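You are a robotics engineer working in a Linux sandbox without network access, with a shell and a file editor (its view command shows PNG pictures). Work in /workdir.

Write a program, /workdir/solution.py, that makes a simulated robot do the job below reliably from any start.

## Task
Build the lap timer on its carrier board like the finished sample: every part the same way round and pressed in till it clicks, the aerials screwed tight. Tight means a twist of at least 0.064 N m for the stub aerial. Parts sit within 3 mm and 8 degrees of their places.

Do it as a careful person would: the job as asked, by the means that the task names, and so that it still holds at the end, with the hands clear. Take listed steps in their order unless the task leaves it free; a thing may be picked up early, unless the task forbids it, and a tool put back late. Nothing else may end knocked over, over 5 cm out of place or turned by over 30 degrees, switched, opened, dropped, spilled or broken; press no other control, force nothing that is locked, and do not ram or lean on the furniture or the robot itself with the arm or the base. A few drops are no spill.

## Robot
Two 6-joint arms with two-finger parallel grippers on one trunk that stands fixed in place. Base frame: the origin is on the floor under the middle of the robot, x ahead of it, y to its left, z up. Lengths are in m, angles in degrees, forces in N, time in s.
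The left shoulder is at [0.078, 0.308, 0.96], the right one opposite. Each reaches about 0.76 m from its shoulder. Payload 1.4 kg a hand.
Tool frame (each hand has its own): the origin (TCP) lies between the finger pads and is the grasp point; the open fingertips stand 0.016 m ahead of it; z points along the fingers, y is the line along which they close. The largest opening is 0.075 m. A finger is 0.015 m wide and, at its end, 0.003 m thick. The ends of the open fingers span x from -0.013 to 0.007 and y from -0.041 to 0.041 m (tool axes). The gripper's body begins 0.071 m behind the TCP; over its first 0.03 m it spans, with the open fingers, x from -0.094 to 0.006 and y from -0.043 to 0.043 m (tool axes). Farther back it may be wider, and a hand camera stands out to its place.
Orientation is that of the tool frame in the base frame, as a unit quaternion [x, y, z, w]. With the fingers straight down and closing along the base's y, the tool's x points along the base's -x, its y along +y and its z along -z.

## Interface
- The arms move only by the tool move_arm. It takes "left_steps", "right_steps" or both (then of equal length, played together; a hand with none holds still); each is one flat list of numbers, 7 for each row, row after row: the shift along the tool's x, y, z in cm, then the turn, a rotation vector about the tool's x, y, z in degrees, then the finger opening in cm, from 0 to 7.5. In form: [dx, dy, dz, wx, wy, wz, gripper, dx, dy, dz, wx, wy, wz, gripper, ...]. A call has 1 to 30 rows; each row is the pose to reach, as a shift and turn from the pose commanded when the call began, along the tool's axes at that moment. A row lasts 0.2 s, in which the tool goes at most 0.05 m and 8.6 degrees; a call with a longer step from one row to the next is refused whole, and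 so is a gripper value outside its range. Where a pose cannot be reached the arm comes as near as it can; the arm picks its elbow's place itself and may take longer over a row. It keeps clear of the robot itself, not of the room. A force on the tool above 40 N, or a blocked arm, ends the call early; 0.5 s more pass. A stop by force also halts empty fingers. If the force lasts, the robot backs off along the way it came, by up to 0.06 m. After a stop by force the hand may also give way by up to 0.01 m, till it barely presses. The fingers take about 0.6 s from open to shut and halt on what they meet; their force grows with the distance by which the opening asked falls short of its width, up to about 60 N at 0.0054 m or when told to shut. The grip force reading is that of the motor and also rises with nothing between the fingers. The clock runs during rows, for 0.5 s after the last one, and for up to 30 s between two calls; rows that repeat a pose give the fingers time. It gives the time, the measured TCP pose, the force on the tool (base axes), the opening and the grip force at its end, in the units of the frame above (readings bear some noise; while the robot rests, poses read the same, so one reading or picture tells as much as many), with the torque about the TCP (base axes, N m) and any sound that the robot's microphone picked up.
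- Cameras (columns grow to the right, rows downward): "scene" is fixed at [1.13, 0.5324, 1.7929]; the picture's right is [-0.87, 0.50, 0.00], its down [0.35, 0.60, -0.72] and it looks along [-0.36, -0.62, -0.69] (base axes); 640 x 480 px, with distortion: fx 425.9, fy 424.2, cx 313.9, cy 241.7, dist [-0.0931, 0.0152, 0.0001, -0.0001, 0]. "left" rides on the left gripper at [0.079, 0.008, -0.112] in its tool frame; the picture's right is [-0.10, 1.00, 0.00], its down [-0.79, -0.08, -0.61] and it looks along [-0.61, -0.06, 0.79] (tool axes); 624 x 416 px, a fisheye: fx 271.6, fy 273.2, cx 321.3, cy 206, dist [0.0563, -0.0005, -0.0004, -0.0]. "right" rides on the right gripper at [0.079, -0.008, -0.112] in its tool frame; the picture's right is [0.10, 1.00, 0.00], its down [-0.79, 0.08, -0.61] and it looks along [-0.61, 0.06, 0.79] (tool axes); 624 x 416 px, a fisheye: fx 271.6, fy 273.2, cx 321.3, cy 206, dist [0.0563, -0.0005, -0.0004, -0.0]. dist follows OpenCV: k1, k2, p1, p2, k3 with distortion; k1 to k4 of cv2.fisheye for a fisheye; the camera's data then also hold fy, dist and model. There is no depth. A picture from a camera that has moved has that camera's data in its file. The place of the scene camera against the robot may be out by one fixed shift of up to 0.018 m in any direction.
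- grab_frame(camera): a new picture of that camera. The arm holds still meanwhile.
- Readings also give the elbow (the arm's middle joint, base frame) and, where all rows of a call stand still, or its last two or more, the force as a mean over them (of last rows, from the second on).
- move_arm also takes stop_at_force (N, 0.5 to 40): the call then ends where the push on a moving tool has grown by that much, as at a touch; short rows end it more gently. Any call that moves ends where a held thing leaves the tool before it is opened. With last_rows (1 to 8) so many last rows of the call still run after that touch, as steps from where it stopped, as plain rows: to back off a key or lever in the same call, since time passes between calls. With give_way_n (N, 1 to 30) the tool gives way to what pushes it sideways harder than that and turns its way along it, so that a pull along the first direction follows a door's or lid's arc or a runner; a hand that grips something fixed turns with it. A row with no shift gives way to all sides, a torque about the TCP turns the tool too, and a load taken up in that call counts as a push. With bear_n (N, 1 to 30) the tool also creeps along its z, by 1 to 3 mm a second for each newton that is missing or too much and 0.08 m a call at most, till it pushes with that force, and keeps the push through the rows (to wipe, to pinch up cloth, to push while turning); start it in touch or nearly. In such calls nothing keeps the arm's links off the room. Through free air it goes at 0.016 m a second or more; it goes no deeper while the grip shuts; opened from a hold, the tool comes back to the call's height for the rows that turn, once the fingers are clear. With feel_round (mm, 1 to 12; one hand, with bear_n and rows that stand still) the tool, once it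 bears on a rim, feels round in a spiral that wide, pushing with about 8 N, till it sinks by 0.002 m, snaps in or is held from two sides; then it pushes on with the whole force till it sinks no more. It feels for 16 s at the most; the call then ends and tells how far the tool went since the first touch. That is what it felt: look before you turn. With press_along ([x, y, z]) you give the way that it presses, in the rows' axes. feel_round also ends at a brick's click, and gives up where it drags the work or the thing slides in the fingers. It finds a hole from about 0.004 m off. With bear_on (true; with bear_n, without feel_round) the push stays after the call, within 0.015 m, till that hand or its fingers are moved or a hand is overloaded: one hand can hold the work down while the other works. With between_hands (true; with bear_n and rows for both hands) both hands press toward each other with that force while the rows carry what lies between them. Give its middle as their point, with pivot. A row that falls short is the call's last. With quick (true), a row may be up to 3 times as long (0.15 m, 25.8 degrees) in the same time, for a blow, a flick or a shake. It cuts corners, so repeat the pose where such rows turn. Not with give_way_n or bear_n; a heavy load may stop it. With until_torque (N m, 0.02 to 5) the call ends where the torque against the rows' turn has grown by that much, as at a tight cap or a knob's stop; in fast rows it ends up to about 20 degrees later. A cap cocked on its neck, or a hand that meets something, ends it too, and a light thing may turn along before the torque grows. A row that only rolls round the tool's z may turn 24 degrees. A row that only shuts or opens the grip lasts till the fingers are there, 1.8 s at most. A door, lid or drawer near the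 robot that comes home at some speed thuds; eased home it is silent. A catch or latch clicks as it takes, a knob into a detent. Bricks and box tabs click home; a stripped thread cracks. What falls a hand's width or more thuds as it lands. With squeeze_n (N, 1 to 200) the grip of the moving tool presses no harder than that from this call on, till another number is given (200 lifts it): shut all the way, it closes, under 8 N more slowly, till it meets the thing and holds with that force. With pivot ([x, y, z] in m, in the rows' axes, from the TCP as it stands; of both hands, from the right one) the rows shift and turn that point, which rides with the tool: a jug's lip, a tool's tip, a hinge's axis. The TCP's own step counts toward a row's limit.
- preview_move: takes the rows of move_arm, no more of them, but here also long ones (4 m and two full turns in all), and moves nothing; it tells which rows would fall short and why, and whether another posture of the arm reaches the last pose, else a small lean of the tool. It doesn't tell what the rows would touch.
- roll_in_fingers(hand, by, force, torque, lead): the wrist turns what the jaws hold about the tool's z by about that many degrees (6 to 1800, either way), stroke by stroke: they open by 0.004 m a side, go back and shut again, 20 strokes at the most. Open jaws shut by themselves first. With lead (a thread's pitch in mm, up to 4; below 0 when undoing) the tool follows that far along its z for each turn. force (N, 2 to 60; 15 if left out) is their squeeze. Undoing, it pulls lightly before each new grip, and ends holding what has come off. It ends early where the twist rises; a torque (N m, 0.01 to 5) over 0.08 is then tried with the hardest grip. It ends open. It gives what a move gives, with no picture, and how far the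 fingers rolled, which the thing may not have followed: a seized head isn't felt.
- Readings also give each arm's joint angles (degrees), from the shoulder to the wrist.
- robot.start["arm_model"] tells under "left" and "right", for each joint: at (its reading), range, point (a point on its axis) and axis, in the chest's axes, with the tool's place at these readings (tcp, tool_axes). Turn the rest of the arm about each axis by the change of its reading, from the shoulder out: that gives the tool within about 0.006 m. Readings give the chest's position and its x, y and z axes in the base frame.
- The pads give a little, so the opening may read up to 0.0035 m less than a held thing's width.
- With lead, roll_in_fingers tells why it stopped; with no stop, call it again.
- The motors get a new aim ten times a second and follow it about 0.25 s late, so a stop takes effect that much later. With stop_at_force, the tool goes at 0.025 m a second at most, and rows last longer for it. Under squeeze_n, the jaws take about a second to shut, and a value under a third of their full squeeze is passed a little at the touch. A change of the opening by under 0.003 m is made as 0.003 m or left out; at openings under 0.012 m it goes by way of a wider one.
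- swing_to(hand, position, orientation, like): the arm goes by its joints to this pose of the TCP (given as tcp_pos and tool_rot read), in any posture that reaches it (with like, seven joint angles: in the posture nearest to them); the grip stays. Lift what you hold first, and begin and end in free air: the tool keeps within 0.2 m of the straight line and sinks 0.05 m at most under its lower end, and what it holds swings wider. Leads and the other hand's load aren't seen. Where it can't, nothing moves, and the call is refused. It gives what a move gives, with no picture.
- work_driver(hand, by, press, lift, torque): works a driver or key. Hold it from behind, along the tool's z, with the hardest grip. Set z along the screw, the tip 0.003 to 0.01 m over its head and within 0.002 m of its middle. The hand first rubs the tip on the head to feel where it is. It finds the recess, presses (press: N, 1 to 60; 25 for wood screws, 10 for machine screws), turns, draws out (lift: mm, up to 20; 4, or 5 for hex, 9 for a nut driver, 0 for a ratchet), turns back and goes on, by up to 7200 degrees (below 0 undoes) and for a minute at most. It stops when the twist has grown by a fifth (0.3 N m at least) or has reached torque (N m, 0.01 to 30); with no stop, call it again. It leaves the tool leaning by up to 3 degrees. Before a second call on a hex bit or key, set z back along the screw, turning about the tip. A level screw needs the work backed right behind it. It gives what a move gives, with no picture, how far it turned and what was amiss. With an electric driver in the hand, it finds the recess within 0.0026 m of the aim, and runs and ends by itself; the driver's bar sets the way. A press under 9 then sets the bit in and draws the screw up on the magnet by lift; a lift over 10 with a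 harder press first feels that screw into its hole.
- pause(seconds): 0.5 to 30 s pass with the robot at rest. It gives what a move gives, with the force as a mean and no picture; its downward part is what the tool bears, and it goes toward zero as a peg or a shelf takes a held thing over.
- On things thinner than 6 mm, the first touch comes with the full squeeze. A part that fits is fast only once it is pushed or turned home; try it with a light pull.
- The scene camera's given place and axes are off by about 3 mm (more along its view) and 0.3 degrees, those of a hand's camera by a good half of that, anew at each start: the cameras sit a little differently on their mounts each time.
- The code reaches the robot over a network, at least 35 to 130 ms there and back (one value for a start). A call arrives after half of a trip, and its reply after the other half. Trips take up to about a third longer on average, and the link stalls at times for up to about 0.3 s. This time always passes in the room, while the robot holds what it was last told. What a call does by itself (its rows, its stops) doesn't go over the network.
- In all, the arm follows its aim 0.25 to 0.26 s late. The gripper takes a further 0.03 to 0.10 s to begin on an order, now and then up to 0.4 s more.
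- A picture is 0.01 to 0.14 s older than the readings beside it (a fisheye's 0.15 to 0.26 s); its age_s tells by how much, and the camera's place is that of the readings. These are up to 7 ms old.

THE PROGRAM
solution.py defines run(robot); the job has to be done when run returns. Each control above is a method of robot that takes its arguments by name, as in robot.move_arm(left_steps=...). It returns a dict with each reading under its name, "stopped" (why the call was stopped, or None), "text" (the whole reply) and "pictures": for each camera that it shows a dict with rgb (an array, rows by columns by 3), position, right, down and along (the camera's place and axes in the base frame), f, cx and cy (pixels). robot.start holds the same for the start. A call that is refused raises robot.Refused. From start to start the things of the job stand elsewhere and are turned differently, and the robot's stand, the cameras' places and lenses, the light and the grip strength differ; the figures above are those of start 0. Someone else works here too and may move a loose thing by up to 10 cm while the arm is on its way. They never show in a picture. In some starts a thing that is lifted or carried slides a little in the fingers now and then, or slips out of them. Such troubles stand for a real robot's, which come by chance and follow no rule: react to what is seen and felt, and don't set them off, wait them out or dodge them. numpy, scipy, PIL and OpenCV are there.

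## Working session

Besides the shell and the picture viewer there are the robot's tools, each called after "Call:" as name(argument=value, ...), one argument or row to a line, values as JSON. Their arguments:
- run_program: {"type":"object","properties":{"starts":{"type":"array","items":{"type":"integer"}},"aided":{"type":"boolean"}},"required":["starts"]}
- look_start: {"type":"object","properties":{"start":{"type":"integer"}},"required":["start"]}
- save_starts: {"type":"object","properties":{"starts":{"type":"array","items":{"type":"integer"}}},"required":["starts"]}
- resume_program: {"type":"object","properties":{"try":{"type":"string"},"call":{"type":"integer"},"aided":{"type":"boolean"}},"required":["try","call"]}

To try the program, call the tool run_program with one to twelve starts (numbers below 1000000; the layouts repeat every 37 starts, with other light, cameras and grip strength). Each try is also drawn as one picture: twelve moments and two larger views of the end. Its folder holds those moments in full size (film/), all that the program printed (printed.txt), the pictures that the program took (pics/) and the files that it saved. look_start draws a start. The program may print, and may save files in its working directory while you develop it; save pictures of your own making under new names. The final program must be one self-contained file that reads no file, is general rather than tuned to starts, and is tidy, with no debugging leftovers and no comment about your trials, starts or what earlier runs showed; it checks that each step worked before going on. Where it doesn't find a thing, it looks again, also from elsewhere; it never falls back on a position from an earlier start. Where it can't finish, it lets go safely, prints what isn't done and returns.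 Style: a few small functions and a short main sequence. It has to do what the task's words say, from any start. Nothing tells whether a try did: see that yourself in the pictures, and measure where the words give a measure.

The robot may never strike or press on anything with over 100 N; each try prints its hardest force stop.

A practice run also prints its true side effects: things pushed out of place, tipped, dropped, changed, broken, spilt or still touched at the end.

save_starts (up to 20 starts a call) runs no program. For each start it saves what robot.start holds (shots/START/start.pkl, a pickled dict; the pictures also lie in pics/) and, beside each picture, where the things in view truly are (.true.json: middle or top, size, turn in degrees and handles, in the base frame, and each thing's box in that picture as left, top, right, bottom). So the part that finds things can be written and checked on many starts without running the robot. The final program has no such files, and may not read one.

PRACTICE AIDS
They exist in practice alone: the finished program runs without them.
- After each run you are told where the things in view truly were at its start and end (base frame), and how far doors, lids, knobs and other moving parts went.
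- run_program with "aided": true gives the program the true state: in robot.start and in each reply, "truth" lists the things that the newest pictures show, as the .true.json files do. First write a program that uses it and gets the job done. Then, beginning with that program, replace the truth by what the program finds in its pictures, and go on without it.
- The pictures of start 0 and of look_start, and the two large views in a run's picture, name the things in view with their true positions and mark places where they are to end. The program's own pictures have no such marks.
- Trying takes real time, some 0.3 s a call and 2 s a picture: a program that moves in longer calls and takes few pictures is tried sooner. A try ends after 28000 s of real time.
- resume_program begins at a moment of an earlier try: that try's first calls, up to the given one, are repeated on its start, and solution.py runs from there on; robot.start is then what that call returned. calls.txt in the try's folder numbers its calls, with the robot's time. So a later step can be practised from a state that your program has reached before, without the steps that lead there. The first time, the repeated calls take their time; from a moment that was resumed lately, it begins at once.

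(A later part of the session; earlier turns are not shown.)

```bash
cd /workdir; cut -c1-230 runs/022_start1/trace.txt | head -230
```

```text
[21 28 66/9]  scan v9 [ -10. -170.    0.] ['processor', 'fuse', 'logger']
[21 28 71/11]  scan v9 [-90. -90.   0.] ['video rec', 'logger', 'video rec', 'green key', 'stub aeri', 'stub aeri', 'fuse']
[21 28 74/13]  scan v9 [ -90. -230.    0.] ['video rec', 'logger', 'fuse']
[21 28 77/15]  scan v9 [ -90. -370.    0.] ['video rec', 'video rec', 'buzzer']
[21 28 83/18]  scan v9 [ -70. -510.    0.] ['power mod', 'buzzer']
[40 67 156/27]  scan v18 [-110.   30.    0.] ['cell', 'video rec', 'video rec', 'stub aeri', 'green key']
[40 67 158/29]  scan v18 [-90. 160.   0.] ['cell', 'cell', 'menu knob', 'stub aeri']
[40 67 159/30]  scan v18 [-80. 280.   0.] ['cell', 'menu knob', 'stub aeri', 'stub aeri', 'red key c']
[40 67 160/31]  scan v18 [ 10. 230.   0.] ['cell', 'stub aeri']
[40 67 160/31]     cell [-51.6 235.   11.3] yaw -17 tilt 90 q0.90
[40 67 160/31]     stub aerial [-45.8 305.6   8.8] yaw -120 tilt 90 q0.81
[40 67 160/31]     menu knob [-118.3  250.1   12.2] yaw -14 tilt 90 q0.73
[40 67 160/31]     stub aerial [-163.4  255.8   -1.2] yaw -60 tilt 90 q0.72
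[40 67 160/31]     red key cap [-147.1  304.1   -2. ] yaw 3 tilt 0 q0.85
[40 67 160/31]     cell [-130.   108.5    5.1] yaw 56 tilt 83 q0.79
[40 67 160/31]     stub aerial [-118.5   40.7   -1.2] yaw 103 tilt 90 q0.67
[40 67 160/31]     video receiver [-104.9  -12.8   -0.1] yaw 77 tilt 0 q0.63
[40 67 160/31]     video receiver [-162.1  -58.4   -0.1] yaw -76 tilt 0 q0.59
[40 67 160/31]     green key cap [-145.2  -18.8   -2. ] yaw 3 tilt 0 q0.70
[40 67 160/31]     power module [-100.5 -518.7    2.7] yaw 0 tilt 16 q0.72
[40 67 160/31]     buzzer [ -78.9 -471.8    0.9] yaw 20 tilt 0 q0.61
[40 67 160/31]     video receiver [-152.  -317.1   -0.1] yaw 160 tilt 0 q0.70
[40 67 160/31]     video receiver [-167.2 -370.2   -0.1] yaw -91 tilt 0 q0.64
[40 67 160/31]     video receiver [-161.6 -211.9    2.1] yaw 156 tilt 10 q0.69
[40 67 160/31]     logger [-131.6 -114.5   -1.1] yaw 93 tilt 0 q0.69
[40 67 160/31]     fuse [  10.2 -159.5   -1.6] yaw -7 tilt 90 q0.53
[40 67 160/31]     stub aerial [-119.3  -68.6   -1.2] yaw -37 tilt 90 q0.73
[40 67 160/31]     processor [  64.3 -152.5   -0.1] yaw -29 tilt 0 q0.44
[40 67 160/31] INSTALL fuse [58. 54.  0.]
[43 81 183/33]  scan v19 [  10.2 -159.5   -1.6] ['processor [  66.  -153.3   -0.1] yaw -28 tilt 0 q0.58', 'fuse [  13.8 -160.6   -0.7] yaw -8 tilt 77 q0.61']
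[43 81 184/35]  take fuse [  13.8 -160.6   -0.7] yaw -8 tilt 77 q0.61 right p18 y-8 l3 cost 14.3
[45 86 194/35]    locate v20 m0.84 moved [-0.4 -0.2 -0.6 -1.6  6.5  1.9] reg [ 1.3 -0.2 -0.1  0.1 -0.4  0. ]
[47 89 198/35]    settle [ 0.7 -0.8 -3.7] -> [-0.6 -0.5 -0. ] F [-8.4 -2.9  0.5]
[50 92 207/36]    locate v21 m0.80 moved [ 1.5 -0.4 -2.1 -0.1 -0.6  0.5] reg [ 1.  -0.5 -0.5  0.1 -0.4  0. ]
[50 92 207/36]   taken w12.6 slip [ 0.9  0.1 -2.2  0.   0.6  0.5]
[50 92 207/36]   goal stage [ -98.  -361.3    4.4] p4 y-121 l0 slack 15
[57 106 234/38]  scan v22 [-103.  -370.     4.4] ['fuse [-101.8 -369.4    4.4] yaw -120 tilt 90 q0.51']
[57 106 234/38]  take fuse [-101.8 -369.4    4.4] yaw -120 tilt 90 q0.51 right p-35 y-120 l0 cost 5.5
[59 111 242/38]    locate v23 m0.92 moved [-0.6 -0.2 -1.4 -0.1  0.1 -0.8] reg [-1.7  1.6 -3.6 -0.1  0.   0. ]
[60 113 245/38]    settle [-0.6  0.  -1.1] -> [-0.6  0.  -1.1] F [-1.8  2.1  2.2]
[63 116 253/38]    locate v24 m0.86 moved [ 0.2  0.1 -3.8 -2.3  1.5  0. ] reg [-1.9  1.  -2.8 -0.1  0.2 -0.1]
[63 116 253/38]   taken w12.6 slip [ 0.8 -0.1 -2.8 -0.1  2.7 -0. ]
[63 116 253/39]   goal SEAT [58. 54.  0.] p52 y0 l0 slack 31
[65 122 265/39]    locate v25 m0.69 moved [-1.   0.2  0.3  0.3  0.5  0. ] reg [ 0.8  0.2  0.8  0.1 -0.5  0.2]
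[65 122 265/39]    AT [-2.8  1.6 20.6  0.4  0.   0.3] F [-1.3 -1.2 -0.2] slip [ 0.7 -0.2 -1.9  0.1  2.3 -0.2]
[68 126 276/40]    locate v26 m0.71 moved [-1.3 -0.1  0.  -0.4  0.9 -0.1] reg [ 1.1  0.4  1.4  0.1 -0.6  0.2]
[68 126 276/40]    AT [-1.1  2.6  7.6 -0.   0.6 -0.1] F [-0.2 -0.2  2.5] slip [ 0.3 -0.3 -1.  -0.2  1.3  0.1]
[69 133 288/40]    <move_arm> {'stopped': 'stopped in row 27 (right hand): the arm was blocked; the commanded pose is now the measured one'}
[69 133 288/40]    press '' [ 1.7  2.5  2.3  0.8 -1.2 -0.5] F [-5.6 -5.7  0.9]
[73 137 301/42]    locate v27 m0.67 moved [-0.4 -0.   0.5  0.1 -0.5  0.1] reg [ 2.1 -0.5  2.1  0.1 -0.7  0.1]
[73 137 301/42]    AT [-0.6 -0.1  7.  -0.2  0.1  0.7] F [2.6 2.4 2.7] slip [ 0.3 -0.2 -0.4 -0.   1.8  0.1]
[74 145 317/42]    <move_arm> {'stopped': 'stopped in row 28 (right hand): the arm was blocked; the commanded pose is now the measured one', 'heard': 'snap'}
[74 145 317/42]    press 'snap' [-0.1 -0.1 -4.9  1.3 -1.1  0.9] F [-5.4 -7.   0.1]
[76 146 323/43]    locate v28 m0.39 moved [-1.4  0.  -0.9  0.1  2.  -0.1] reg [ 2.5 -1.8  1.4  0.1 -0.5 -0. ]
[76 146 323/43]    AT [-2.2 -0.1  0.6 -0.4  3.   1.3] F [-1.6 -1.9  2.6] slip [-0.5 -0.2 -0.2  0.  -0.2 -0. ]
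[78 150 329/43] INSTALL buzzer [ 58. -54.   0.]
[80 155 340/46]  scan v29 [ -78.9 -471.8    0.9] ['power module [ -99.3 -518.2    0.4] yaw 3 tilt 0 q0.77', 'buzzer [ -77.8 -470.9    1.2] yaw 10 tilt 3 q0.67']
[80 155 340/46]  take buzzer [ -77.8 -470.9    1.2] yaw 10 tilt 3 q0.67 right p-17 y-80 l-1 cost 2.1
[82 160 348/47]    locate v30 m0.94 moved [-0.7  1.2 -0.5  0.1 -0.  -1. ] reg [-0.3  0.9 -0.8 -0.1  0.  -0.2]
[87 166 355/47]    settle [ -3.8   4.1 -13.2] -> [ 0.4 -0.   0.6] F [-0.2  1.2  0.6]
[90 168 361/47]    locate v31 m0.84 moved [-0.5  1.1 -3.   2.   0.3 -0.2] reg [-0.9 -0.1 -0.6 -0.3  0.1 -0.5]
[90 168 361/47]   taken w14.3 slip [ 0.6 -0.  -3.   0.  -2.1  0.1]
[90 168 361/47]   goal SEAT [ 58. -54.   0.] p-18 y-90 l-0 slack 10
[92 172 373/48]    locate v32 m0.51 moved [-0.   0.3  2.4 -0.1 -0.1 -0.3] reg [-2.  -3.4  0.2 -0.2 -1.   0. ]
[92 172 373/48]    AT [-6.8 -5.  12.5 -2.3  1.6  0.5] F [11.   2.8 -0.2] slip [-0.4  0.1 -0.9  0.2 -2.  -0.2]
[95 176 383/48]    locate v33 m0.55 moved [-0.1 -0.3 -0.4 -0.5  0.2  0.3] reg [-1.3 -4.5  1.4 -0.  -1.1 -0.2]
[95 176 383/48]    AT [-3.2 -1.9  9.7 -1.6  2.2  1. ] F [-0.6 -1.2  6. ] slip [-0.3  0.1 -1.2 -0.  -1.5  0. ]
[96 181 396/48]    press '' [-3.6 -4.1 -7.9 -1.8  1.5  0.4] F [-0.6  1.2 25.6]
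[97 183 402/48]    <move_arm> {'right hand out of reach, approached as far as the arm can': 'row 10 (row 10: joint 4 at its end (1 is at the shoulder); short by 0.009 m and 1.0 degrees)'}
[100 186 413/49]    locate v34 m0.50 moved [ 0.1  0.2 -0.   0.7 -0.1 -0.2] reg [-1.  -3.6  2.1  0.2 -1.2 -0.2]
[100 186 413/49]    AT [-4.4 -1.9  9.8  0.1  1.1  0.2] F [-4.6 -2.1  7.4] slip [-0.2  0.1 -1.2  0.1 -2.1 -0.1]
[101 192 423/49]    press '' [-4.6 -3.8 -9.6 -1.1  1.1 -0.2] F [ 1.3  1.6 27.1]
[102 192 424/49]    <move_arm> {'stopped': 'stopped in row 1 (right hand): the arm was blocked; the commanded pose is now the measured one'}
[105 195 433/50]    locate v35 m0.55 moved [-0.  -0.1 -0.3 -0.1 -0.   0.1] reg [-1.2 -3.8  1.8  0.  -1.  -0.2]
[105 195 433/50]    AT [ 1.6 -9.1  9.1 -2.6  0.1 -0.1] F [7.1 1.7 6.4] slip [-0.1  0.1 -1.5  0.1 -2.  -0. ]
[106 200 445/50]    press '' [-3.9 -4.5 -7.7 -2.   0.6 -0.5] F [-2.4  1.  25.7]
[110 206 463/51]    locate v36 m0.66 moved [-0.2 -0.4  0.7 -1.   0.2 -0.1] reg [-0.7 -5.4  0.9 -0.2 -1.  -0.2]
[110 206 463/51]    AT [ -1.4 -15.3   2.5  -5.7   1.1  -0.5] F [ 6.1 -0.5  4.8] slip [-0.3  0.3 -0.8  0.  -1.  -0.1]
[111 211 474/51]    press '' [-3.6 -6.3 -8.2 -1.7  0.6 -0.7] F [ 2.   1.5 25.4]
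[115 217 491/52]    locate v37 m0.64 moved [ 0.   0.1 -0.3  0.4 -0.1  0. ] reg [-0.7 -5.9  1.1 -0.2 -1.  -0.3]
[115 217 491/52]    AT [ -0.6 -15.2   2.1  -4.7   1.1  -0.9] F [ 2.3 -1.8  6.6] slip [-0.1  0.3 -1.   0.1 -1.5 -0.1]
[116 222 505/52]    press '' [-3.6 -6.7 -8.3 -2.   0.8 -0.6] F [-2.5  1.4 24.9]
[120 228 519/52]    locate v38 m0.65 moved [-0.  -0.4  0.2 -0.8  0.1  0.2] reg [-0.8 -6.8  1.3 -0.2 -1.2 -0.3]
[120 228 519/52]    AT [ -1.7 -15.8   2.4  -7.    1.6  -1.4] F [-9.9 -7.5  5.8] slip [-0.1  0.3 -0.8 -0.  -0.7  0.1]
[121 233 532/52]    press '' [-3.2 -7.2 -7.8 -1.8  0.9 -0.3] F [-2.6  0.1 24.8]
[125 238 548/53]    locate v39 m0.65 moved [-0.   0.4  0.1  0.9 -0.   0. ] reg [-1.  -7.8  1.1 -0.3 -1.  -0.5]
[125 238 548/53]    AT [ -1.4 -15.4   2.4  -6.1   1.7  -1.8] F [ 1.4 -3.3  7.3] slip [-0.2  0.3 -0.7 -0.  -1.6  0.1]
[126 244 558/53]    press '' [-3.4 -7.6 -8.  -1.8  0.5 -0.4] F [ 0.   0.3 25.3]
[130 250 577/54]    locate v40 m0.69 moved [ 0.   0.1 -0.5  0.3 -0.   0. ] reg [-1.1 -8.5  1.1 -0.4 -0.9 -0.6]
[130 250 577/54]    AT [ -1.2 -15.6   1.9  -7.5   2.2  -2.1] F [ 1.8 -5.1  8.1] slip [ 0.   0.3 -1.1 -0.  -1.9  0.1]
[131 256 589/54]    press '' [-3.2 -8.3 -8.1 -1.7  0.4 -0.6] F [ 3.3  2.5 24.4]
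[135 261 607/55]    locate v41 m0.71 moved [ 0.1  0.5  0.3  1.1 -0.1 -0.2] reg [-1.5 -9.2  1.1 -0.4 -0.9 -0.7]
[135 261 607/55]    AT [ -1.7 -15.1   2.3  -7.6   1.9  -2.6] F [ 5.6 -4.7  8.1] slip [-0.1  0.3 -0.9  0.  -3.   0. ]
[136 268 618/55]    press '' [-3.1 -8.3 -8.1 -2.   0.8 -0.7] F [-4.2 -0.3 24.3]
[140 273 634/56]    locate v42 m0.72 moved [-0.  0. -0. -0.  0. -0.] reg [ -1.6 -10.2   1.4  -0.5  -0.9  -0.8]
[140 273 634/56]    AT [ -1.8 -15.1   2.4  -8.9   2.   -2.8] F [ 3.3 -6.3  7.5] slip [-0.1  0.3 -0.9  0.  -3.  -0. ]
[141 279 647/56]    press '' [-3.3 -8.6 -8.1 -2.2  0.6 -0.7] F [-3.1 -0.1 25.5]
[142 282 654/56] TROUBLE the buzzer did not click in
[146 288 664/57] INSTALL video receiver [ 30. -81.   0.]
[148 299 692/66]  scan v43 [-104.9  -12.8   -0.1] ['video receiver [-106.1  -15.8    1.1] yaw 76 tilt 6 q0.62', 'stub aerial [-120.8  -67.9   -1.2] yaw -40 tilt 90 q0.76', 'green key cap [-146.   -21.2   -2. ] yaw -16 tilt 0 q0.84
[148 299 692/66]  take video receiver [-106.1  -15.8    1.1] yaw 76 tilt 6 q0.62 right p13 y76 l6 cost 1.7
[150 304 701/67]    locate v44 m0.88 moved [ 1.8 -2.1 -1.8 -4.4 -2.7 -0. ] reg [-1.3 -0.  -1.8 -0.6 -0.4 -0.2]
[155 310 710/67]    settle [2.7 9.6 5.7] -> [2.  0.5 2.3] F [-0.6  0.3 -0.7]
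[158 312 719/68]    locate v45 m0.63 moved [ 1.2  2.6  0.1  3.  -1.4  1.9] reg [-0.2 -1.3 -2.1 -0.6 -0.3 -0.4]
[158 312 719/68]   taken w22.8 slip [ 1.9  0.4 -0.1 -0.5  3.2  2. ]
[158 312 721/70] TROUBLE there is no place for the video receiver as it is held
[162 320 738/70] INSTALL video receiver [30. 81.  0.]
[164 329 756/77]  scan v46 [-167.2 -370.2   -0.1] ['display [-157.5 -315.8   -0.6] yaw 73 tilt 0 q0.71', 'video receiver [-168.3 -370.6   -0.1] yaw -93 tilt 0 q0.70']
[164 329 756/77]  take video receiver [-168.3 -370.6   -0.1] yaw -93 tilt 0 q0.70 right p40 y-93 l0 cost 5.0
[166 334 765/77]    locate v47 m0.81 moved [ 2.3  0.8 -2.8 -0.3 -0.2  1.6] reg None
[170 338 770/77]    settle [  4.8   9.  -12.3] -> [-0.3 -0.6  0. ] F [ 3.  -1.3 -1.1]
[173 341 778/77]    locate v48 m0.91 moved [ 0.1  2.   0.3  4.3 -1.1 -0.3] reg None
[173 341 778/77]   taken w22.8 slip [ 0.3  0.2  1.3  0.5 -4.3 -0.8]
[173 341 780/79]   goal stage [-151.    15.    -7.6] p44 y60 l-1 slack 30
[181 368 832/87]  scan v49 [-151.    15.    -0.1] ['video receiver [-145.7   10.2   -0.1] yaw 61 tilt 0 q0.71', 'video receiver [-108.4  -30.2    1.2] yaw 76 tilt 7 q0.64', 'stub aerial [-120.5   37.4   -1.2] yaw 103 tilt 90 q0.73
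[181 368 832/88]  take video receiver [-145.7   10.2   -0.1] yaw 61 tilt 0 q0.71 left p15 y61 l0 cost 3.6
[183 375 843/88]    locate v50 m0.87 moved [-1.4 -1.  -1.9 -0.5 -0.1 -2.4] reg [-2.1  3.1 -0.6  0.5 -0.1 -0.2]
[188 380 850/88]    settle [ 2.5  4.4 -2. ] -> [ 2.1 -0.1  0.2] F [-1.5  0.9 -3.4]
[191 383 857/89]    locate v51 m0.75 moved [ 0.6  0.7 -0.8  0.8  0.1 -0.9] reg [-0.7  3.8 -0.9  0.5 -0.2 -0.1]
[191 383 857/89]   taken w22.8 slip [ 0.4  0.3 -0.9  0.3  0.7 -1. ]
[191 383 857/89]   goal SEAT [30. 81.  0.] p14 y1 l-1 slack 17
[193 386 866/90]    locate v52 m0.84 moved [-0.1  0.   0.4 -0.2 -1.8  0.2] reg [-0.2 -1.8  1.1  0.  -0.2 -0.5]
[193 386 866/90]    AT [-3.6 -4.2 18.3 -0.  -1.7 -0.6] F [-2.9  0.1  0.2] slip [-0.2  0.2 -0.5  0.1  2.5 -0.7]
[196 390 875/91]    locate v53 m0.81 moved [ 0.2  0.1 -0.1  0.  -0.1  0.3] reg [ 0.1 -1.6  1.4  0.  -0.2 -0.5]
[196 390 875/91]    AT [-3.6 -3.8  6.5 -0.4 -0.2  0.1] F [ 8.6 -4.7  3.3] slip [-0.1  0.2 -0.7  0.2  2.6 -0.4]
[197 394 886/91]    press '' [-4.7 -1.  -6.9  0.3  0.4 -0.2] F [-3.   2.1 22.9]
[201 400 903/92]    locate v54 m0.81 moved [-0.2 -0.1  0.4 -0.7 -0.7 -0.3] reg [-0.1 -1.9  1.7 -0.1 -0.3 -0.5]
[201 400 903/92]    AT [-2.2 -3.1  6.5 -1.3 -0.9 -0.8] F [-8.9  4.2  3.9] slip [-0.5  0.  -0.2 -0.5  3.2 -0.5]
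[202 404 913/92]    press '' [-4.6 -1.8 -6.2  0.3  0.3 -0.1] F [ 4.4 -0.6 24.4]
[206 409 930/93]    locate v55 m0.80 moved [-0.6  0.1  0.4  0.3  0.6  0.3] reg [-0.1 -1.7  1.6 -0.  -0.3 -0.4]
[206 409 930/93]    AT [ 0.6 -1.4  6.4 -0.1 -0.   0. ] F [ 6.2 -2.3  4.1] slip [-0.8  0.1  0.4 -0.2  2.6 -0.3]
[207 414 942/93]    <move_arm> {'heard': 'snap'}
[207 414 942/93]    press 'snap' [ -4.2  -0.8 -12.    0.5   0.9  -0.2] F [-0.8  0.7 22.6]
[209 417 952/94]    locate v56 m0.78 moved [ 0.3  0.  -0.1  0.1 -0.8 -0.2] reg [ 1.1  0.3  1.3  0.1 -0.3 -0.2]
[209 417 952/94]    AT [ 1.  -0.3  0.2 -0.1 -1.1  0. ] F [-5.   2.4 -0.2] slip [-0.7  0.1  0.2 -0.2  3.4 -0.5]
[211 420 959/94] INSTALL power module [-10. -93.   0.]
[214 427 971/96]  scan v57 [ -99.3 -518.2    0.4] ['power module [ -99.4 -517.4    1.5] yaw 1 tilt 10 q0.73']
[214 427 971/96]  take power module [ -99.4 -517.4    1.5] yaw 1 tilt 10 q0.73 right p6 y1 l10 cost 1.7
[216 430 977/96]    locate v58 m0.89 moved [ 2.2 -0.1  0.1 -0.6  3.   2.4] reg [ 5.   3.   0.9 -0.2 -0.   0.6]
[221 436 985/96]    settle [  4.6   9.5 -23.6] -> [-0.9  0.1  3.3] F [-1.9  0.6 -0.6]
[222 437 988/96] TROUBLE the hand does not hold the power module squarely
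[226 442 999/96] INSTALL display [-10. -44.   0.]
[228 444 1006/98]  scan v59 [-157.5 -315.8   -0.6] ['display [-156.3 -317.3   -0.6] yaw 69 tilt 0 q0.80']
[228 444 1006/98]  take display [-156.3 -317.3   -0.6] yaw 69 tilt 0 q0.80 right p-5 y-21 l0 cost 8.4
[230 447 1011/98]    locate v60 m0.94 moved [ 0.2  0.9  0.5 -0.6 -0.8  1.6] reg None
[235 452 1021/98]    settle [  3.6   8.7 -11.9] -> [ 0.5  3.9 -9.4] F [-4.3 -3.1 23.6]
[236 454 1023/98] TROUBLE the hand does not hold the display squarely
[240 459 1031/98] INSTALL processor [-32.   4.   0.]
[242 462 1037/100]  scan v61 [  66.  -153.3   -0.1] ['processor [  65.1 -156.4   -0.1] yaw -32 tilt 0 q0.63']
[242 462 1037/100]  take processor [  65.1 -156.4   -0.1] yaw -32 tilt 0 q0.63 right p20 y58 l0 cost 2.5
[244 466 1044/101]    locate v62 m0.87 moved [ 1.5  2.5 -3.5 -0.5  0.2  2. ] reg [-2.   1.  -0.1 -0.1 -0.2 -0.3]
[247 470 1048/101]    settle [3.9 9.1 0.6] -> [-0.8  0.3 -0.2] F [-1.8 -0.2  0. ]
[250 473 1056/101]    locate v63 m0.80 moved [ 1.5  2.7  0.1  2.6  0.2 -0.4] reg [-2.   0.2 -0.8 -0.1 -0.  -0.4]
[250 473 1056/101]   taken w46.7 slip [ 2.4  0.4 -0.5  1.3  2.1 -0.7]
[250 473 1057/102]   goal stage [-144.  -455.    -7.6] p18 y-120 l-1 slack 23
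[257 489 1087/106]  scan v64 [-144.  -455.    -0.1] ['processor [-151.  -469.9    3.1] yaw 155 tilt 27 q0.50', 'power module [-174.8 -439.5    0.4] yaw 166 tilt 0 q0.39']
[257 489 1088/107]  take processor [-151.  -469.9    3.1] yaw 155 tilt 27 q0.50 right p-7 y-115 l-5 cost 3.7
[259 497 1099/107]    locate v65 m0.83 moved [ 0.9  2.  -1.7  9.1 -5.  -1.4] reg None
[263 501 1104/107]    settle [  4.    8.5 -21.8] -> [ 0.8 -0.1  0.6] F [ 0.  -1.5 -2.4]
[266 504 1113/107]    locate v66 m0.72 moved [ 1.2  2.   1.8  7.3 -3.8 -0.6] reg None
[266 504 1113/107]   taken w46.7 slip [-0.1  0.   0.8  0.3 -8.3 -0.2]
[266 504 1114/108]   goal stage [-130.  -455.    -7.6] p28 y-60 l-0 slack 39
[273 517 1139/111]  scan v67 [-130.  -455.    -0.1] ['processor [-142.3 -463.1   -0.1] yaw -160 tilt 0 q0.64', 'power module [-174.1 -439.2    0.4] yaw 169 tilt 0 q0.42']
[273 517 1139/111]  take processor [-142.3 -463.1   -0.1] yaw -160 tilt 0 q0.64 right p10 y-70 l0 cost 1.5
[275 522 1147/111]    locate v68 m0.75 moved [-2.2  0.6 -1.3  0.4  0.7  1.5] reg [-0.4  0.1  0.8 -0.  -0.2  0.1]
[280 527 1154/111]    settle [  5.3   9.9 -19.3] -> [ 0.8 -0.7 -0.1] F [-1.2 -0.2 -0.4]
[283 530 1161/112]    locate v69 m0.73 moved [-0.3  0.8 -0.3  2.1  0.2 -1.3] reg [-0.8 -0.7  0.4  0.  -0.2 -0.1]
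[283 530 1161/112]   taken w46.7 slip [-0.2  0.1 -0.1  0.3 -2.1 -1.2]
[283 530 1161/112]   goal SEAT [-32.   4.   0.] p12 y91 l-1 slack 16
[285 536 1176/113]    locate v70 m0.75 moved [-0.1 -0.7  0.7  0.4  0.9  0.5] reg [-1.7 -1.5 -0.8 -0.4 -0.5 -0.4]
[285 536 1176/113]    AT [ -5.5 -12.6   8.3  -3.8   0.9  -0.4] F [0.3 0.1 0.4] slip [-0.9  0.4  0.6  1.2 -1.8 -0.8]
[288 540 1187/114]    locate v71 m0.75 moved [ 0.  -0.  -0.  -0.2 -0.  -0.1] reg [-2.3 -0.5  0.4 -0.4 -0.5 -0.2]
[288 540 1187/114]    AT [ -4.  -11.5   7.3  -4.    0.5  -0.5] F [2.8 2.6 5.9] slip [-0.9  0.4  0.6  1.2 -2.  -0.9]
[289 545 1198/114]    press '' [-4.2 -1.8 -7.1 -1.6  0.1  0.2] F [-2.8  0.  26.3]
[293 550 1215/115]    locate v72 m0.73 moved [ 0.1  0.1  0.9  0.3 -1.6  0.5] reg [-2.1 -0.   0.4 -0.3 -0.7 -0.3]
[293 550 1215/115]    AT [-1.2 -4.   7.  -2.9 -1.7  0.4] F [-10.1  -6.5   5.9] slip [-0.7 -0.   1.4 -0.3 -1.7 -0.1]
[294 554 1226/115]    press '' [-3.4 -1.6 -5.7 -0.4  1.  -0.3] F [ 3.2  3.1 28.3]
[298 559 1241/117]    locate v73 m0.73 moved [-0.1  0.   0.2 -0.   0.5  0.1] reg [-2.3 -0.7  0.1 -0.4 -0.6 -0.3]
[298 559 1241/117]    AT [-0.7 -4.3  6.2 -3.5  0.5 -0.3] F [0.6 1.5 6.2] slip [-0.7  0.1  1.7  0.2 -1.7 -0.1]
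[299 564 1253/117]    press '' [-3.  -2.2 -5.7 -0.6  0.4 -0.2] F [ 0.4  1.8 28.2]
[303 569 1269/118]    locate v74 m0.74 moved [ 0.  -0.1  0.1 -0.2  0.  -0.1] reg [-1.8 -1.7  0.3 -0.5 -0.6 -0.4]
[303 569 1269/118]    AT [-0.1 -8.   6.6 -4.6  0.4 -0.9] F [2.9 3.  7.4] slip [-0.7  0.1  1.7  0.2 -1.9 -0.3]
[304 573 1280/118]    press '' [-2.7 -2.8 -5.5 -0.6  0.5 -0.6] F [ 2.3  2.  28.3]
[308 578 1298/119]    locate v75 m0.74 moved [ 0.   0.1 -0.   0.5 -0.  -0.1] reg [-2.1 -1.3  0.3 -0.4 -0.5 -0.3]
[308 578 1298/119]    AT [-0.7 -1.2  6.2 -3.   0.1 -0.6] F [7.9 6.3 5.6] slip [-0.7  0.1  1.7  0.1 -1.5 -0.3]
[309 582 1310/119]    press '' [-2.9 -2.7 -5.8 -1.1  1.  -0.3] F [-0.4  1.4 26.9]
[313 587 1327/120]    locate v76 m0.75 moved [ 0.1 -0.3  0.1 -0.9 -0.2 -0.1] reg [-2.7 -0.4  0.1 -0.4 -0.5 -0.2]
[313 587 1327/120]    AT [ 0.1  1.1  6.  -4.5 -0.5 -0.4] F [6.9 5.5 5.7] slip [-0.7  0.1  1.8 -0.1 -2.4 -0.4]
[314 592 1338/120]    <move_arm> {'heard': 'snap'}
[314 592 1338/120]    press 'snap' [ -3.7  -2.4 -11.2  -1.2   0.7   0.1] F [-1.1  0.1 26.2]
[316 594 1346/121]    locate v77 m0.73 moved [-0.1 -0.   0.   0.   0.3  0.2] reg [-2.8  0.6 -0.3 -0.1 -0.5 -0.2]
[316 594 1346/121]    AT [ 0.   0.1  0.7 -5.7 -0.4 -0.3] F [-9.8 -6.9  4.2] slip [-0.7  0.1  1.8  0.2 -2.3 -0.2]
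[318 599 1355/121] INSTALL logger [-32.    4.    8.1]
[320 602 1362/122]  scan v78 [-131.6 -114.5   -1.1] ['logger [-130.2 -115.5   -1.1] yaw 93 tilt 0 q0.72', 'video receiver [-162.2  -62.    -0.1] yaw -76 tilt 0 q0.73', 'stub aerial [-121.   -67.8   -1.2] yaw -40 tilt 90 q0.62']
[320 602 1362/122]  take logger [-130.2 -115.5   -1.1] yaw 93 tilt 0 q0.72 right p10 y93 l0 cost 2.1
[322 606 1368/123]    locate v79 m0.90 moved [ 0.3 -0.5 -1.5 -0.3 -0.1 -0.9] reg [-1.5  0.5 -1.9 -0.8 -0.5 -0.5]
[325 610 1373/123]    settle [3.4 9.7 2.2] -> [-0.4 -0.2  0.1] F [-1.8 -1.8 -0.5]
[328 612 1381/123]    locate v80 m0.65 moved [-0.   2.3 -1.2  0.8 -0.5  0.9] reg [-1.6 -0.2 -2.3 -0.7 -0.4 -0.5]
[328 612 1381/123]   taken w20.8 slip [ 1.9 -0.1 -1.3 -0.5  0.8  0.9]
[328 612 1381/123]   goal SEAT [-32.    4.    8.1] p9 y-1 l1 slack 12
[330 616 1394/124]    locate v81 m0.64 moved [ 1.1 -0.1 -1.3 -0.1 -1.9 -0.3] reg [ 0.7 -3.3 -0.7 -0.3 -0.4 -0.6]
[330 616 1394/124]    AT [ -3.1 -14.6   4.3  -4.2  -1.4  -1.2] F [-2.6 -3.3 -0.8] slip [ 2.1 -0.2 -2.8 -0.6  2.7  0.5]
[333 620 1409/125]    locate v82 m0.67 moved [-1.   0.1  0.6  0.8  1.2 -0.5] reg [-0.2 -2.4  0.2 -0.5 -0.5 -0.4]
[333 620 1409/125]    AT [ -5.1 -14.8   4.   -3.8   1.8  -0.9] F [7.8 5.3 4.4] slip [ 1.6 -0.  -2.   0.1  1.4 -0. ]
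[334 624 1422/125]    press '' [-2.1 -3.5 -6.6 -0.8  0.6 -0.2] F [ 2.1  1.6 27.5]
[338 629 1441/125]    locate v83 m0.67 moved [-0.3 -0.1  0.2 -0.1  0.3 -0. ] reg [ 1.  -4.4  0.1 -0.2 -0.4 -0.6]
[338 629 1441/125]    AT [ -4.7 -15.8   3.8  -4.9   1.7  -0.7] F [-10.2  -8.6   5.6] slip [ 1.5  0.  -1.7  0.   1.1 -0. ]
[339 633 1453/125]    press '' [-1.5 -3.6 -6.1 -0.9  0.5 -0.2] F [-1.6 -0.8 26.5]
[343 638 1471/126]    locate v84 m0.68 moved [ 0.4  0.   0.2 -0.2 -0.9  0.4] reg [ 0.8 -5.2  0.2 -0.6 -0.4 -0.6]
[343 638 1471/126]    AT [ -4.3 -15.8   4.4  -7.1   1.2  -0. ] F [-0.6 -1.8  5.9] slip [ 1.6 -0.  -1.6 -0.1  2.   0.3]
[344 643 1484/126]    press '' [-1.3 -4.2 -6.1 -0.9  0.5 -0.4] F [-1.5 -0.7 28.6]
[348 648 1502/127]    locate v85 m0.67 moved [-0.4  0.   0.1  0.2  0.1 -0.2] reg [ 1.1 -5.4  0.3 -0.7 -0.4 -0.5]
[348 648 1502/127]    AT [ -5.  -15.8   4.6  -7.7   1.6  -0.7] F [-0.8 -3.4  6.8] slip [ 1.3  0.1 -1.4  0.1  1.9  0. ]
[349 652 1514/127]    press '' [-0.6 -4.1 -6.1 -0.7  0.4 -0.3] F [-2.1 -2.9 25.7]
[353 656 1533/128]    locate v86 m0.68 moved [ 0.3 -0.   0.1 -0.1 -0.3  0.2] reg [ 1.3 -5.5  0.6 -0.7 -0.5 -0.6]
[353 656 1533/128]    AT [ -5.  -15.7   4.7  -8.1   1.4  -0.7] F [-1.  -4.2  7.6] slip [ 1.5  0.1 -1.4  0.   2.2  0.3]
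[354 660 1546/128]    press '' [ 0.  -4.5 -5.6 -1.   0.4 -0.3] F [-1.9 -0.3 27.1]
[358 666 1567/129]    locate v87 m0.69 moved [-0.  -0.   0.1  0.1 -0.3  0.1] reg [ 1.6 -5.7  0.4 -0.7 -0.5 -0.6]
[358 666 1567/129]    AT [ -6.1 -15.7   4.7  -8.4   1.3  -0.8] F [ 0.9 -3.8  6.5] slip [ 1.4  0.1 -1.3  0.1  2.4  0.3]
[359 670 1579/129]    press '' [ 0.1 -4.3 -5.8 -0.7  0.1 -0.3] F [-1.   0.2 27.1]
[363 674 1597/129]    locate v88 m0.69 moved [ 0.1 -0.  -0.2  0.1 -0.5 -0.1] reg [ 1.4 -5.6  0.6 -0.7 -0.5 -0.6]
[363 674 1597/129]    AT [ -6.4 -15.4   4.7  -8.2   0.6  -1. ] F [-3.4 -5.9  9.9] slip [ 1.3  0.2 -1.5  0.2  2.9  0.2]
[364 678 1609/129]    press '' [-0.1 -4.5 -5.7 -1.2  0.3 -0.5] F [-2.8 -1.2 27. ]
[368 683 1626/130]    locate v89 m0.66 moved [-1.2  0.1  0.3  0.1  2.3 -0.5] reg [ 1.8 -5.2  0.5 -0.7 -0.4 -0.6]
[368 683 1626/130]    AT [-9.9 -7.8  4.7 -7.5  3.  -0.9] F [ 1.2 -3.3  8.3] slip [ 1.   0.1 -1.   0.2  0.6 -0.1]
[369 688 1640/130]    press '' [ 0.2 -3.8 -5.9 -1.   0.  -0.3] F [-1.8 -1.6 27. ]
[373 692 1656/131]    locate v90 m0.72 moved [ 1.1  0.   0.   0.1 -2.8  0.2] reg [ 1.1 -5.4  0.5 -0.7 -0.4 -0.5]
[373 692 1656/131]    AT [-10.1  -7.7   4.4  -7.8  -0.5  -0.1] F [ 2.  -1.1  7.9] slip [ 1.   0.1 -1.1  0.3  3.4 -0.2]
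[374 696 1670/131]    press '' [-0.3 -4.3 -5.4 -0.9  0.3 -0.2] F [-0.9 -0.5 27.3]
[378 701 1688/132]    locate v91 m0.72 moved [-0.1 -0.1 -0.1 -0.4  0.8  0.3] reg [ 1.6 -5.2  0.4 -0.7 -0.5 -0.6]
```

```bash
cd /workdir && cat > tr.sh <<'E'
#!/bin/bash
# tr.sh folder [pattern]
grep -E "${2:-INSTALL|TROUBLE|<move|REFUSED|goal|Error}" runs/$1/trace.txt | sed -E 's/^\[([0-9]+) [0-9]+ [0-9\/]+\] +/\1 /; s/ +/ /g; s/\[ /[/g; s/; the commanded pose is now the measured one//; s/hand out of reach, approached as far as the arm can/OOR/; s/\(1 is at the shoulder\)//' | cut -c1-${3:-170}
E
chmod +x tr.sh; for s in 2 21 34; do echo == $s; ./tr.sh 022_start$s 'INSTALL|TROUBLE|<move|REFUSED|goal|Error| press' 130 | head -64; done; sed -n 69,74p runs/022_start1/calls.txt | cut -c1-300
```

```text
== 2
40 INSTALL fuse [58. 54. 0.]
50 goal stage [-94.3 -365. 4.4] p1 y30 l-0 slack 52
63 goal SEAT [58. 54. 0.] p54 y0 l-0 slack 31
69 <move_arm> {'stopped': 'stopped in row 25 (right hand): the arm was blocked'}
69 press '' [2.1 1.9 2.6 1.2 -1.3 -0.3] F [-4.1 -3. 1.6]
74 <move_arm> {'stopped': 'stopped in row 25 (right hand): the arm was blocked'}
74 press '' [4.1 2.4 5.3 1.6 -1.8 0.2] F [-3.6 -4.1 3. ]
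79 <move_arm> {'stopped': 'stopped in row 25 (right hand): the arm was blocked', 'heard': 'snap'}
79 press 'snap' [1.9 -1.9 -4.7 1. -0.4 0.4] F [-2.7 -5.2 0.5]
83 INSTALL buzzer [58. -54. 0.]
93 goal SEAT [58. -54. 0.] p4 y90 l-0 slack 21
99 press '' [-2.8 2.9 -6.7 -0.9 1.5 1.5] F [1.7 -0.2 25.9]
104 press '' [-2.1 3.1 -6.1 -0.5 1.8 1.7] F [-2.4 -0.1 25.6]
109 press '' [-2.6 3.5 -6.2 -0.2 1.7 1.5] F [0.1 -1. 25.6]
114 press '' [-2.5 4.6 -6.2 -0.2 1.3 1.7] F [-1.6 -2.6 24.8]
119 press '' [-3.1 4.2 -6.4 -0.6 1.3 1.4] F [2.9 1. 25.1]
124 press '' [-2.3 2.7 -6.4 -0.5 1.2 1.3] F [-1.9 0. 26.5]
129 press '' [-1.8 3.1 -6.2 -1. 1.3 1.3] F [0. 0. 24.8]
134 press '' [-2. 2.3 -6.1 -1.1 1.2 1.6] F [-1.7 -0.9 25.1]
139 press '' [-1.8 2.2 -6.7 -0.8 1.5 1.7] F [-2.3 -1.5 24.2]
144 press '' [-1.8 2.9 -6.8 -0.9 1.5 1.6] F [-2.5 -1.1 25.2]
145 TROUBLE the buzzer did not click in
146 <move_arm> {'right OOR': 'row 1 (row 1: joint 4 at its end ; short by 0.011 m and 1.0 degrees)'}
147 <move_arm> {'right OOR': 'row 1 (row 1: joint 4 at its end ; short by 0.008 m and 1.0 degrees)'}
 hold.screw(goal) if kind is AERIAL else hold.plug(goal)
== 21
40 INSTALL fuse [58. 54. 0.]
45 TROUBLE the fuse is not where it was
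45 INSTALL buzzer [58. -54. 0.]
52 TROUBLE the hand does not hold the buzzer squarely
56 INSTALL video receiver [30. -81. 0.]
68 goal SEAT [30. -81. 0.] p19 y-0 l-0 slack 12
74 <move_arm> {'heard': 'snap'}
74 press 'snap' [-5.3 1.2 -16.2 0.4 1.4 0.1] F [1.3 -0.4 21.8]
78 INSTALL video receiver [30. 81. 0.]
86 goal SEAT [30. 81. 0.] p43 y0 l1 slack 11
92 <move_arm> {'stopped': 'stopped in row 27 (right hand): the arm was blocked', 'heard': 'snap'}
92 press 'snap' [-0.5 1.6 -5.1 0.6 -0.4 0.4] F [-11.6 -13. 3.1]
96 INSTALL power module [-10. -93. 0.]
100 TROUBLE the power module is not where it was
100 INSTALL display [-10. -44. 0.]
104 TROUBLE the display is not where it was
104 INSTALL processor [-32. 4. 0.]
108 TROUBLE the processor is not where it was
108 INSTALL logger [-32. 4. 8.1]
120 goal SEAT [-32. 4. 8.1] p20 y-0 l0 slack 21
126 press '' [-5.5 2.3 -9.5 0.1 1.9 1. ] F [0.5 0.3 26.2]
131 press '' [-5.1 2.4 -9.9 0.1 1.7 1. ] F [0.9 -1. 26.4]
136 press '' [-4.2 0.6 -10.8 -0.3 1.3 1. ] F [-2.1 -2.4 24.6]
141 press '' [-4.6 1.4 -10.7 -0.2 1.1 1.1] F [1. 1.1 25.3]
146 press '' [-4.9 1.9 -10.6 0.1 1.7 0.8] F [-2.2 -2.2 25. ]
151 press '' [-4.8 1.6 -10.3 0.1 1.7 0.7] F [-1.5 -1.6 24.7]
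156 press '' [-4.7 0.8 -11. -0.2 1.2 1. ] F [-0.4 0.3 26.2]
161 press '' [-4.9 1.5 -10.6 0.3 1.8 0.7] F [-2.8 -1. 25.3]
166 press '' [-5.6 2.3 -10.5 0.1 1.4 0.9] F [2.1 1.6 26.3]
171 press '' [-3.7 1. -10.6 -0.3 1.3 1. ] F [0.7 1.2 26.3]
172 TROUBLE the logger did not click in
176 INSTALL cell [-14. 100.5 10.8]
186 goal SEAT [-14. 100.5 10.8] p22 y-90 l-0 slack 13
192 press '' [-2.6 -2.3 -15.4 -3.1 1.9 -0.2] F [0.4 1.4 20.4]
197 <move_arm> {'heard': 'snap'}
197 press 'snap' [-3.1 0.9 -8.5 -2.2 1.9 0.1] F [-0.6 3.2 23.4]
201 INSTALL cell [-50. 100.5 10.8]
210 goal SEAT [-50. 100.5 10.8] p4 y-90 l-0 slack 12
216 <move_arm> {'heard': 'snap'}
216 press 'snap' [-2. -3.1 -11.8 -2.3 1.4 -0. ] F [1.2 0.7 23. ]
220 INSTALL menu knob [-50. -93. 8.]
229 <move_arm> {'stopped': 'stopped in row 1 (left hand): the force on the tool passed its limit at 40 N (the readings are from af
229 TROUBLE the hand does not hold the menu knob squarely
233 INSTALL green key cap [-50. -61. 4.8]
241 TROUBLE the hand does not hold the green key cap squarely
245 INSTALL red key cap [-50. -32. 4.8]
258 goal SEAT [-50. -32. 4.8] p-8 y135 l0 slack 23
264 press '' [-4.4 3.7 -8.9 0.3 1.6 0.5] F [-1.2 0.4 27.2]
269 press '' [-4.2 3.6 -9.1 0.4 1.7 0.4] F [-2.5 -2.1 26.9]
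274 press '' [-4.5 3.4 -9.1 0.5 1.6 0.3] F [-2.9 -1.9 25.9]
279 press '' [-4.7 4.1 -8.8 0.6 1.6 0.5] F [-1.4 -0.5 26.7]
284 press '' [-4.2 4.4 -8.9 0.4 1.8 0.4] F [-2.2 -0.3 25.9]
289 press '' [-4.2 4.8 -8.5 0.4 1.8 0.3] F [1.7 2.3 26.9]
294 press '' [-4.2 4.4 -8.9 0.5 1.7 0.5] F [0.9 1.9 26.9]
299 press '' [-4.3 4.8 -9.1 0.8 1.6 0.5] F [-4.4 -2.3 26. ]
304 press '' [-3.7 5.2 -9.1 0.8 1.6 0.6] F [-2.4 -0.4 25.8]
309 press '' [-6. 2.7 -10.6 0. 2.2 1.4] F [-3. -1.7 24.8]
310 TROUBLE the red key cap did not click in
== 34
40 INSTALL fuse [58. 54. 0.]
46 REFUSED move_arm row 5 steps farther than a row can; nothing moved
46 INSTALL buzzer [58. -54. 0.]
55 goal SEAT [58. -54. 0.] p37 y15 l-0 slack 13
61 <move_arm> {'stopped': 'stopped in row 26 (right hand): the arm was blocked'}
61 press '' [6.8 0.9 8.1 0.1 -2.5 -0. ] F [-11. -3.6 1.3]
66 <move_arm> {'stopped': 'stopped in row 25 (right hand): the arm was blocked'}
66 press '' [4.5 2.7 6.5 0.7 -2.8 0.2] F [-11.4 -4.1 2.4]
71 <move_arm> {'stopped': 'stopped in row 25 (right hand): the arm was blocked'}
71 press '' [6.4 2.4 9. 1. -2.9 -0.1] F [-7.5 -3.2 0.7]
76 <move_arm> {'stopped': 'stopped in row 25 (right hand): the arm was blocked'}
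76 press '' [6.1 2.6 6.9 1.1 -2.6 0.2] F [-13.5 -4. 2.4]
81 <move_arm> {'stopped': 'stopped in row 26 (right hand): the arm was blocked'}
81 press '' [10.2 5.1 11.6 1.4 -4.6 0.2] F [-7. -2.1 1.3]
86 <move_arm> {'stopped': 'stopped in row 26 (right hand): the arm was blocked'}
86 press '' [11.1 4. 12.8 1.8 -4.8 0.2] F [-6.5 -1.9 2.2]
91 <move_arm> {'stopped': 'stopped in row 26 (right hand): the arm was blocked'}
91 press '' [9.4 5.3 12.1 1.8 -4.7 0.2] F [-7.6 -2.5 1.7]
96 <move_arm> {'stopped': 'stopped in row 26 (right hand): the arm was blocked'}
96 press '' [7.6 2.5 10.1 1.6 -3.5 -0.2] F [-8.6 -2.5 0.6]
101 <move_arm> {'stopped': 'stopped in row 25 (right hand): the arm was blocked'}
101 press '' [8.6 4.2 10.8 1. -3.8 0.3] F [-8. -3.4 2.5]
106 <move_arm> {'stopped': 'stopped in row 25 (right hand): the arm was blocked'}
106 press '' [9.3 1.9 11.4 1.2 -3.8 -0. ] F [-8.8 -2.4 2.2]
107 TROUBLE the buzzer did not click in
111 INSTALL video receiver [30. -81. 0.]
123 TROUBLE there is no place for the video receiver as it is held
127 INSTALL video receiver [30. 81. 0.]
128 <move_arm> {'right OOR': "row 3 (row 3: the arm can't take that pose from this posture; short by 0.038 m and 8.0 degrees)"}
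130 TROUBLE the right arm was stopped on its way
130 INSTALL power module [-10. -93. 0.]
139 goal SEAT [-10. -93. 0.] p29 y89 l1 slack 2
145 press '' [-2.2 -2.8 -7.2 -0.8 0.5 0.1] F [-3.3 0.4 23.2]
150 press '' [-1.2 -3.7 -6.9 -1.4 0.3 0.5] F [-3.3 -0.7 23.6]
155 press '' [-3. -2. -7.7 -0.9 0.9 -0. ] F [-2.9 -0.7 22.9]
160 press '' [-3.3 -1.6 -7.2 -1.2 0.5 0.7] F [-1. 0.2 23.4]
165 press '' [-2.4 -2.5 -7.3 -1.2 0.6 0.2] F [-1.1 0.9 23.7]
170 press '' [-2.3 -2.8 -7.4 -1.3 0.4 0.5] F [-2.8 0. 23.5]
175 press '' [-4.2 -3.1 -9.1 -1.1 1.1 -0.2] F [-3. 0.6 23.7]
180 press '' [-2.9 -3. -8.1 -1. 0.7 0.1] F [-1. 0.3 23.1]
185 press '' [-2.5 -2.3 -7.1 -1. 0.7 0.1] F [1.1 0.6 23.9]
190 press '' [-2.6 -2.6 -7.8 -0.8 0.8 0.2] F [0. 0.5 23.1]
191 TROUBLE the power module did not click in
194 <move_arm> {'right OOR': "row 1 (row 1: the arm can't take that pose from this posture; short by 0.0 m and 4.0 degrees)"}
195 INSTALL display [-10. -44. 0.]
207 goal SEAT [-10. -44. 0.] p28 y-2 l-1 slack 15
213 <move_arm> {'stopped': 'stopped in row 16 (right hand): the arm was blocked (hand on something outside)'}
213 press '' [1.2 -3.7 2.4 -1.7 0.5 0.7] F [-1.9 -0.5 1.8]
218 <move_arm> {'stopped': 'stopped in row 21 (right hand): the arm was blocked (hand on something outside)'}
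218 press '' [3.2 -5.8 -4. 1.3 -0.2 -1.1] F [-1.9 -0.9 0.4]
223 <move_arm> {'stopped': 'stopped in row 21 (right hand): the arm was blocked (hand on something outside)'}
223 press '' [3.3 -5.8 -1. 0.5 -0.9 -1.1] F [-3.5 -2.9 1.2]
228 <move_arm> {'stopped': 'stopped in row 20 (right hand): the arm was blocked'}
228 press '' [3.2 -2.6 0.1 -1.5 -1.5 0.1] F [-2.1 -2.1 0.6]
233 press '' [-5.4 -0.6 -7.8 0.1 0.9 0.5] F [0.2 0.3 26.4]
238 <move_arm> {'stopped': 'stopped in row 20 (right hand): the arm was blocked (hand on something outside)'}
238 press '' [-0.7 3. 0.2 1. -0.2 0.5] F [-2.1 -1.5 1.4]
243 <move_arm> {'stopped': 'stopped in row 20 (right hand): the arm was blocked (hand on something outside)'}
243 press '' [-0.9 3. 0.9 0.3 -0.4 0.2] F [-3.2 -0.9 1.6]
248 <move_arm> {'stopped': 'stopped in row 21 (right hand): the arm was blocked (hand on something outside)'}
248 press '' [-4.5 2.9 -1.4 -0.5 0.2 0.7] F [-1.3 -0.7 0.7]
253 <move_arm> {'stopped': 'stopped in row 20 (right hand): the arm was blocked (hand on something outside)'}
253 press '' [-2.9 1.5 -1.8 1.8 0.9 0.3] F [-2.4 -0.5 0.8]
258 <move_arm> {'stopped': 'stopped in row 20 (right hand): the arm was blocked (hand on something outside)'}
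69 133.4 s move_arm
70 134.2 s move_arm
71 135.0 s move_arm
72 137.3 s move_arm
73 137.4 s grab_frame
74 145.2 s move_arm
```

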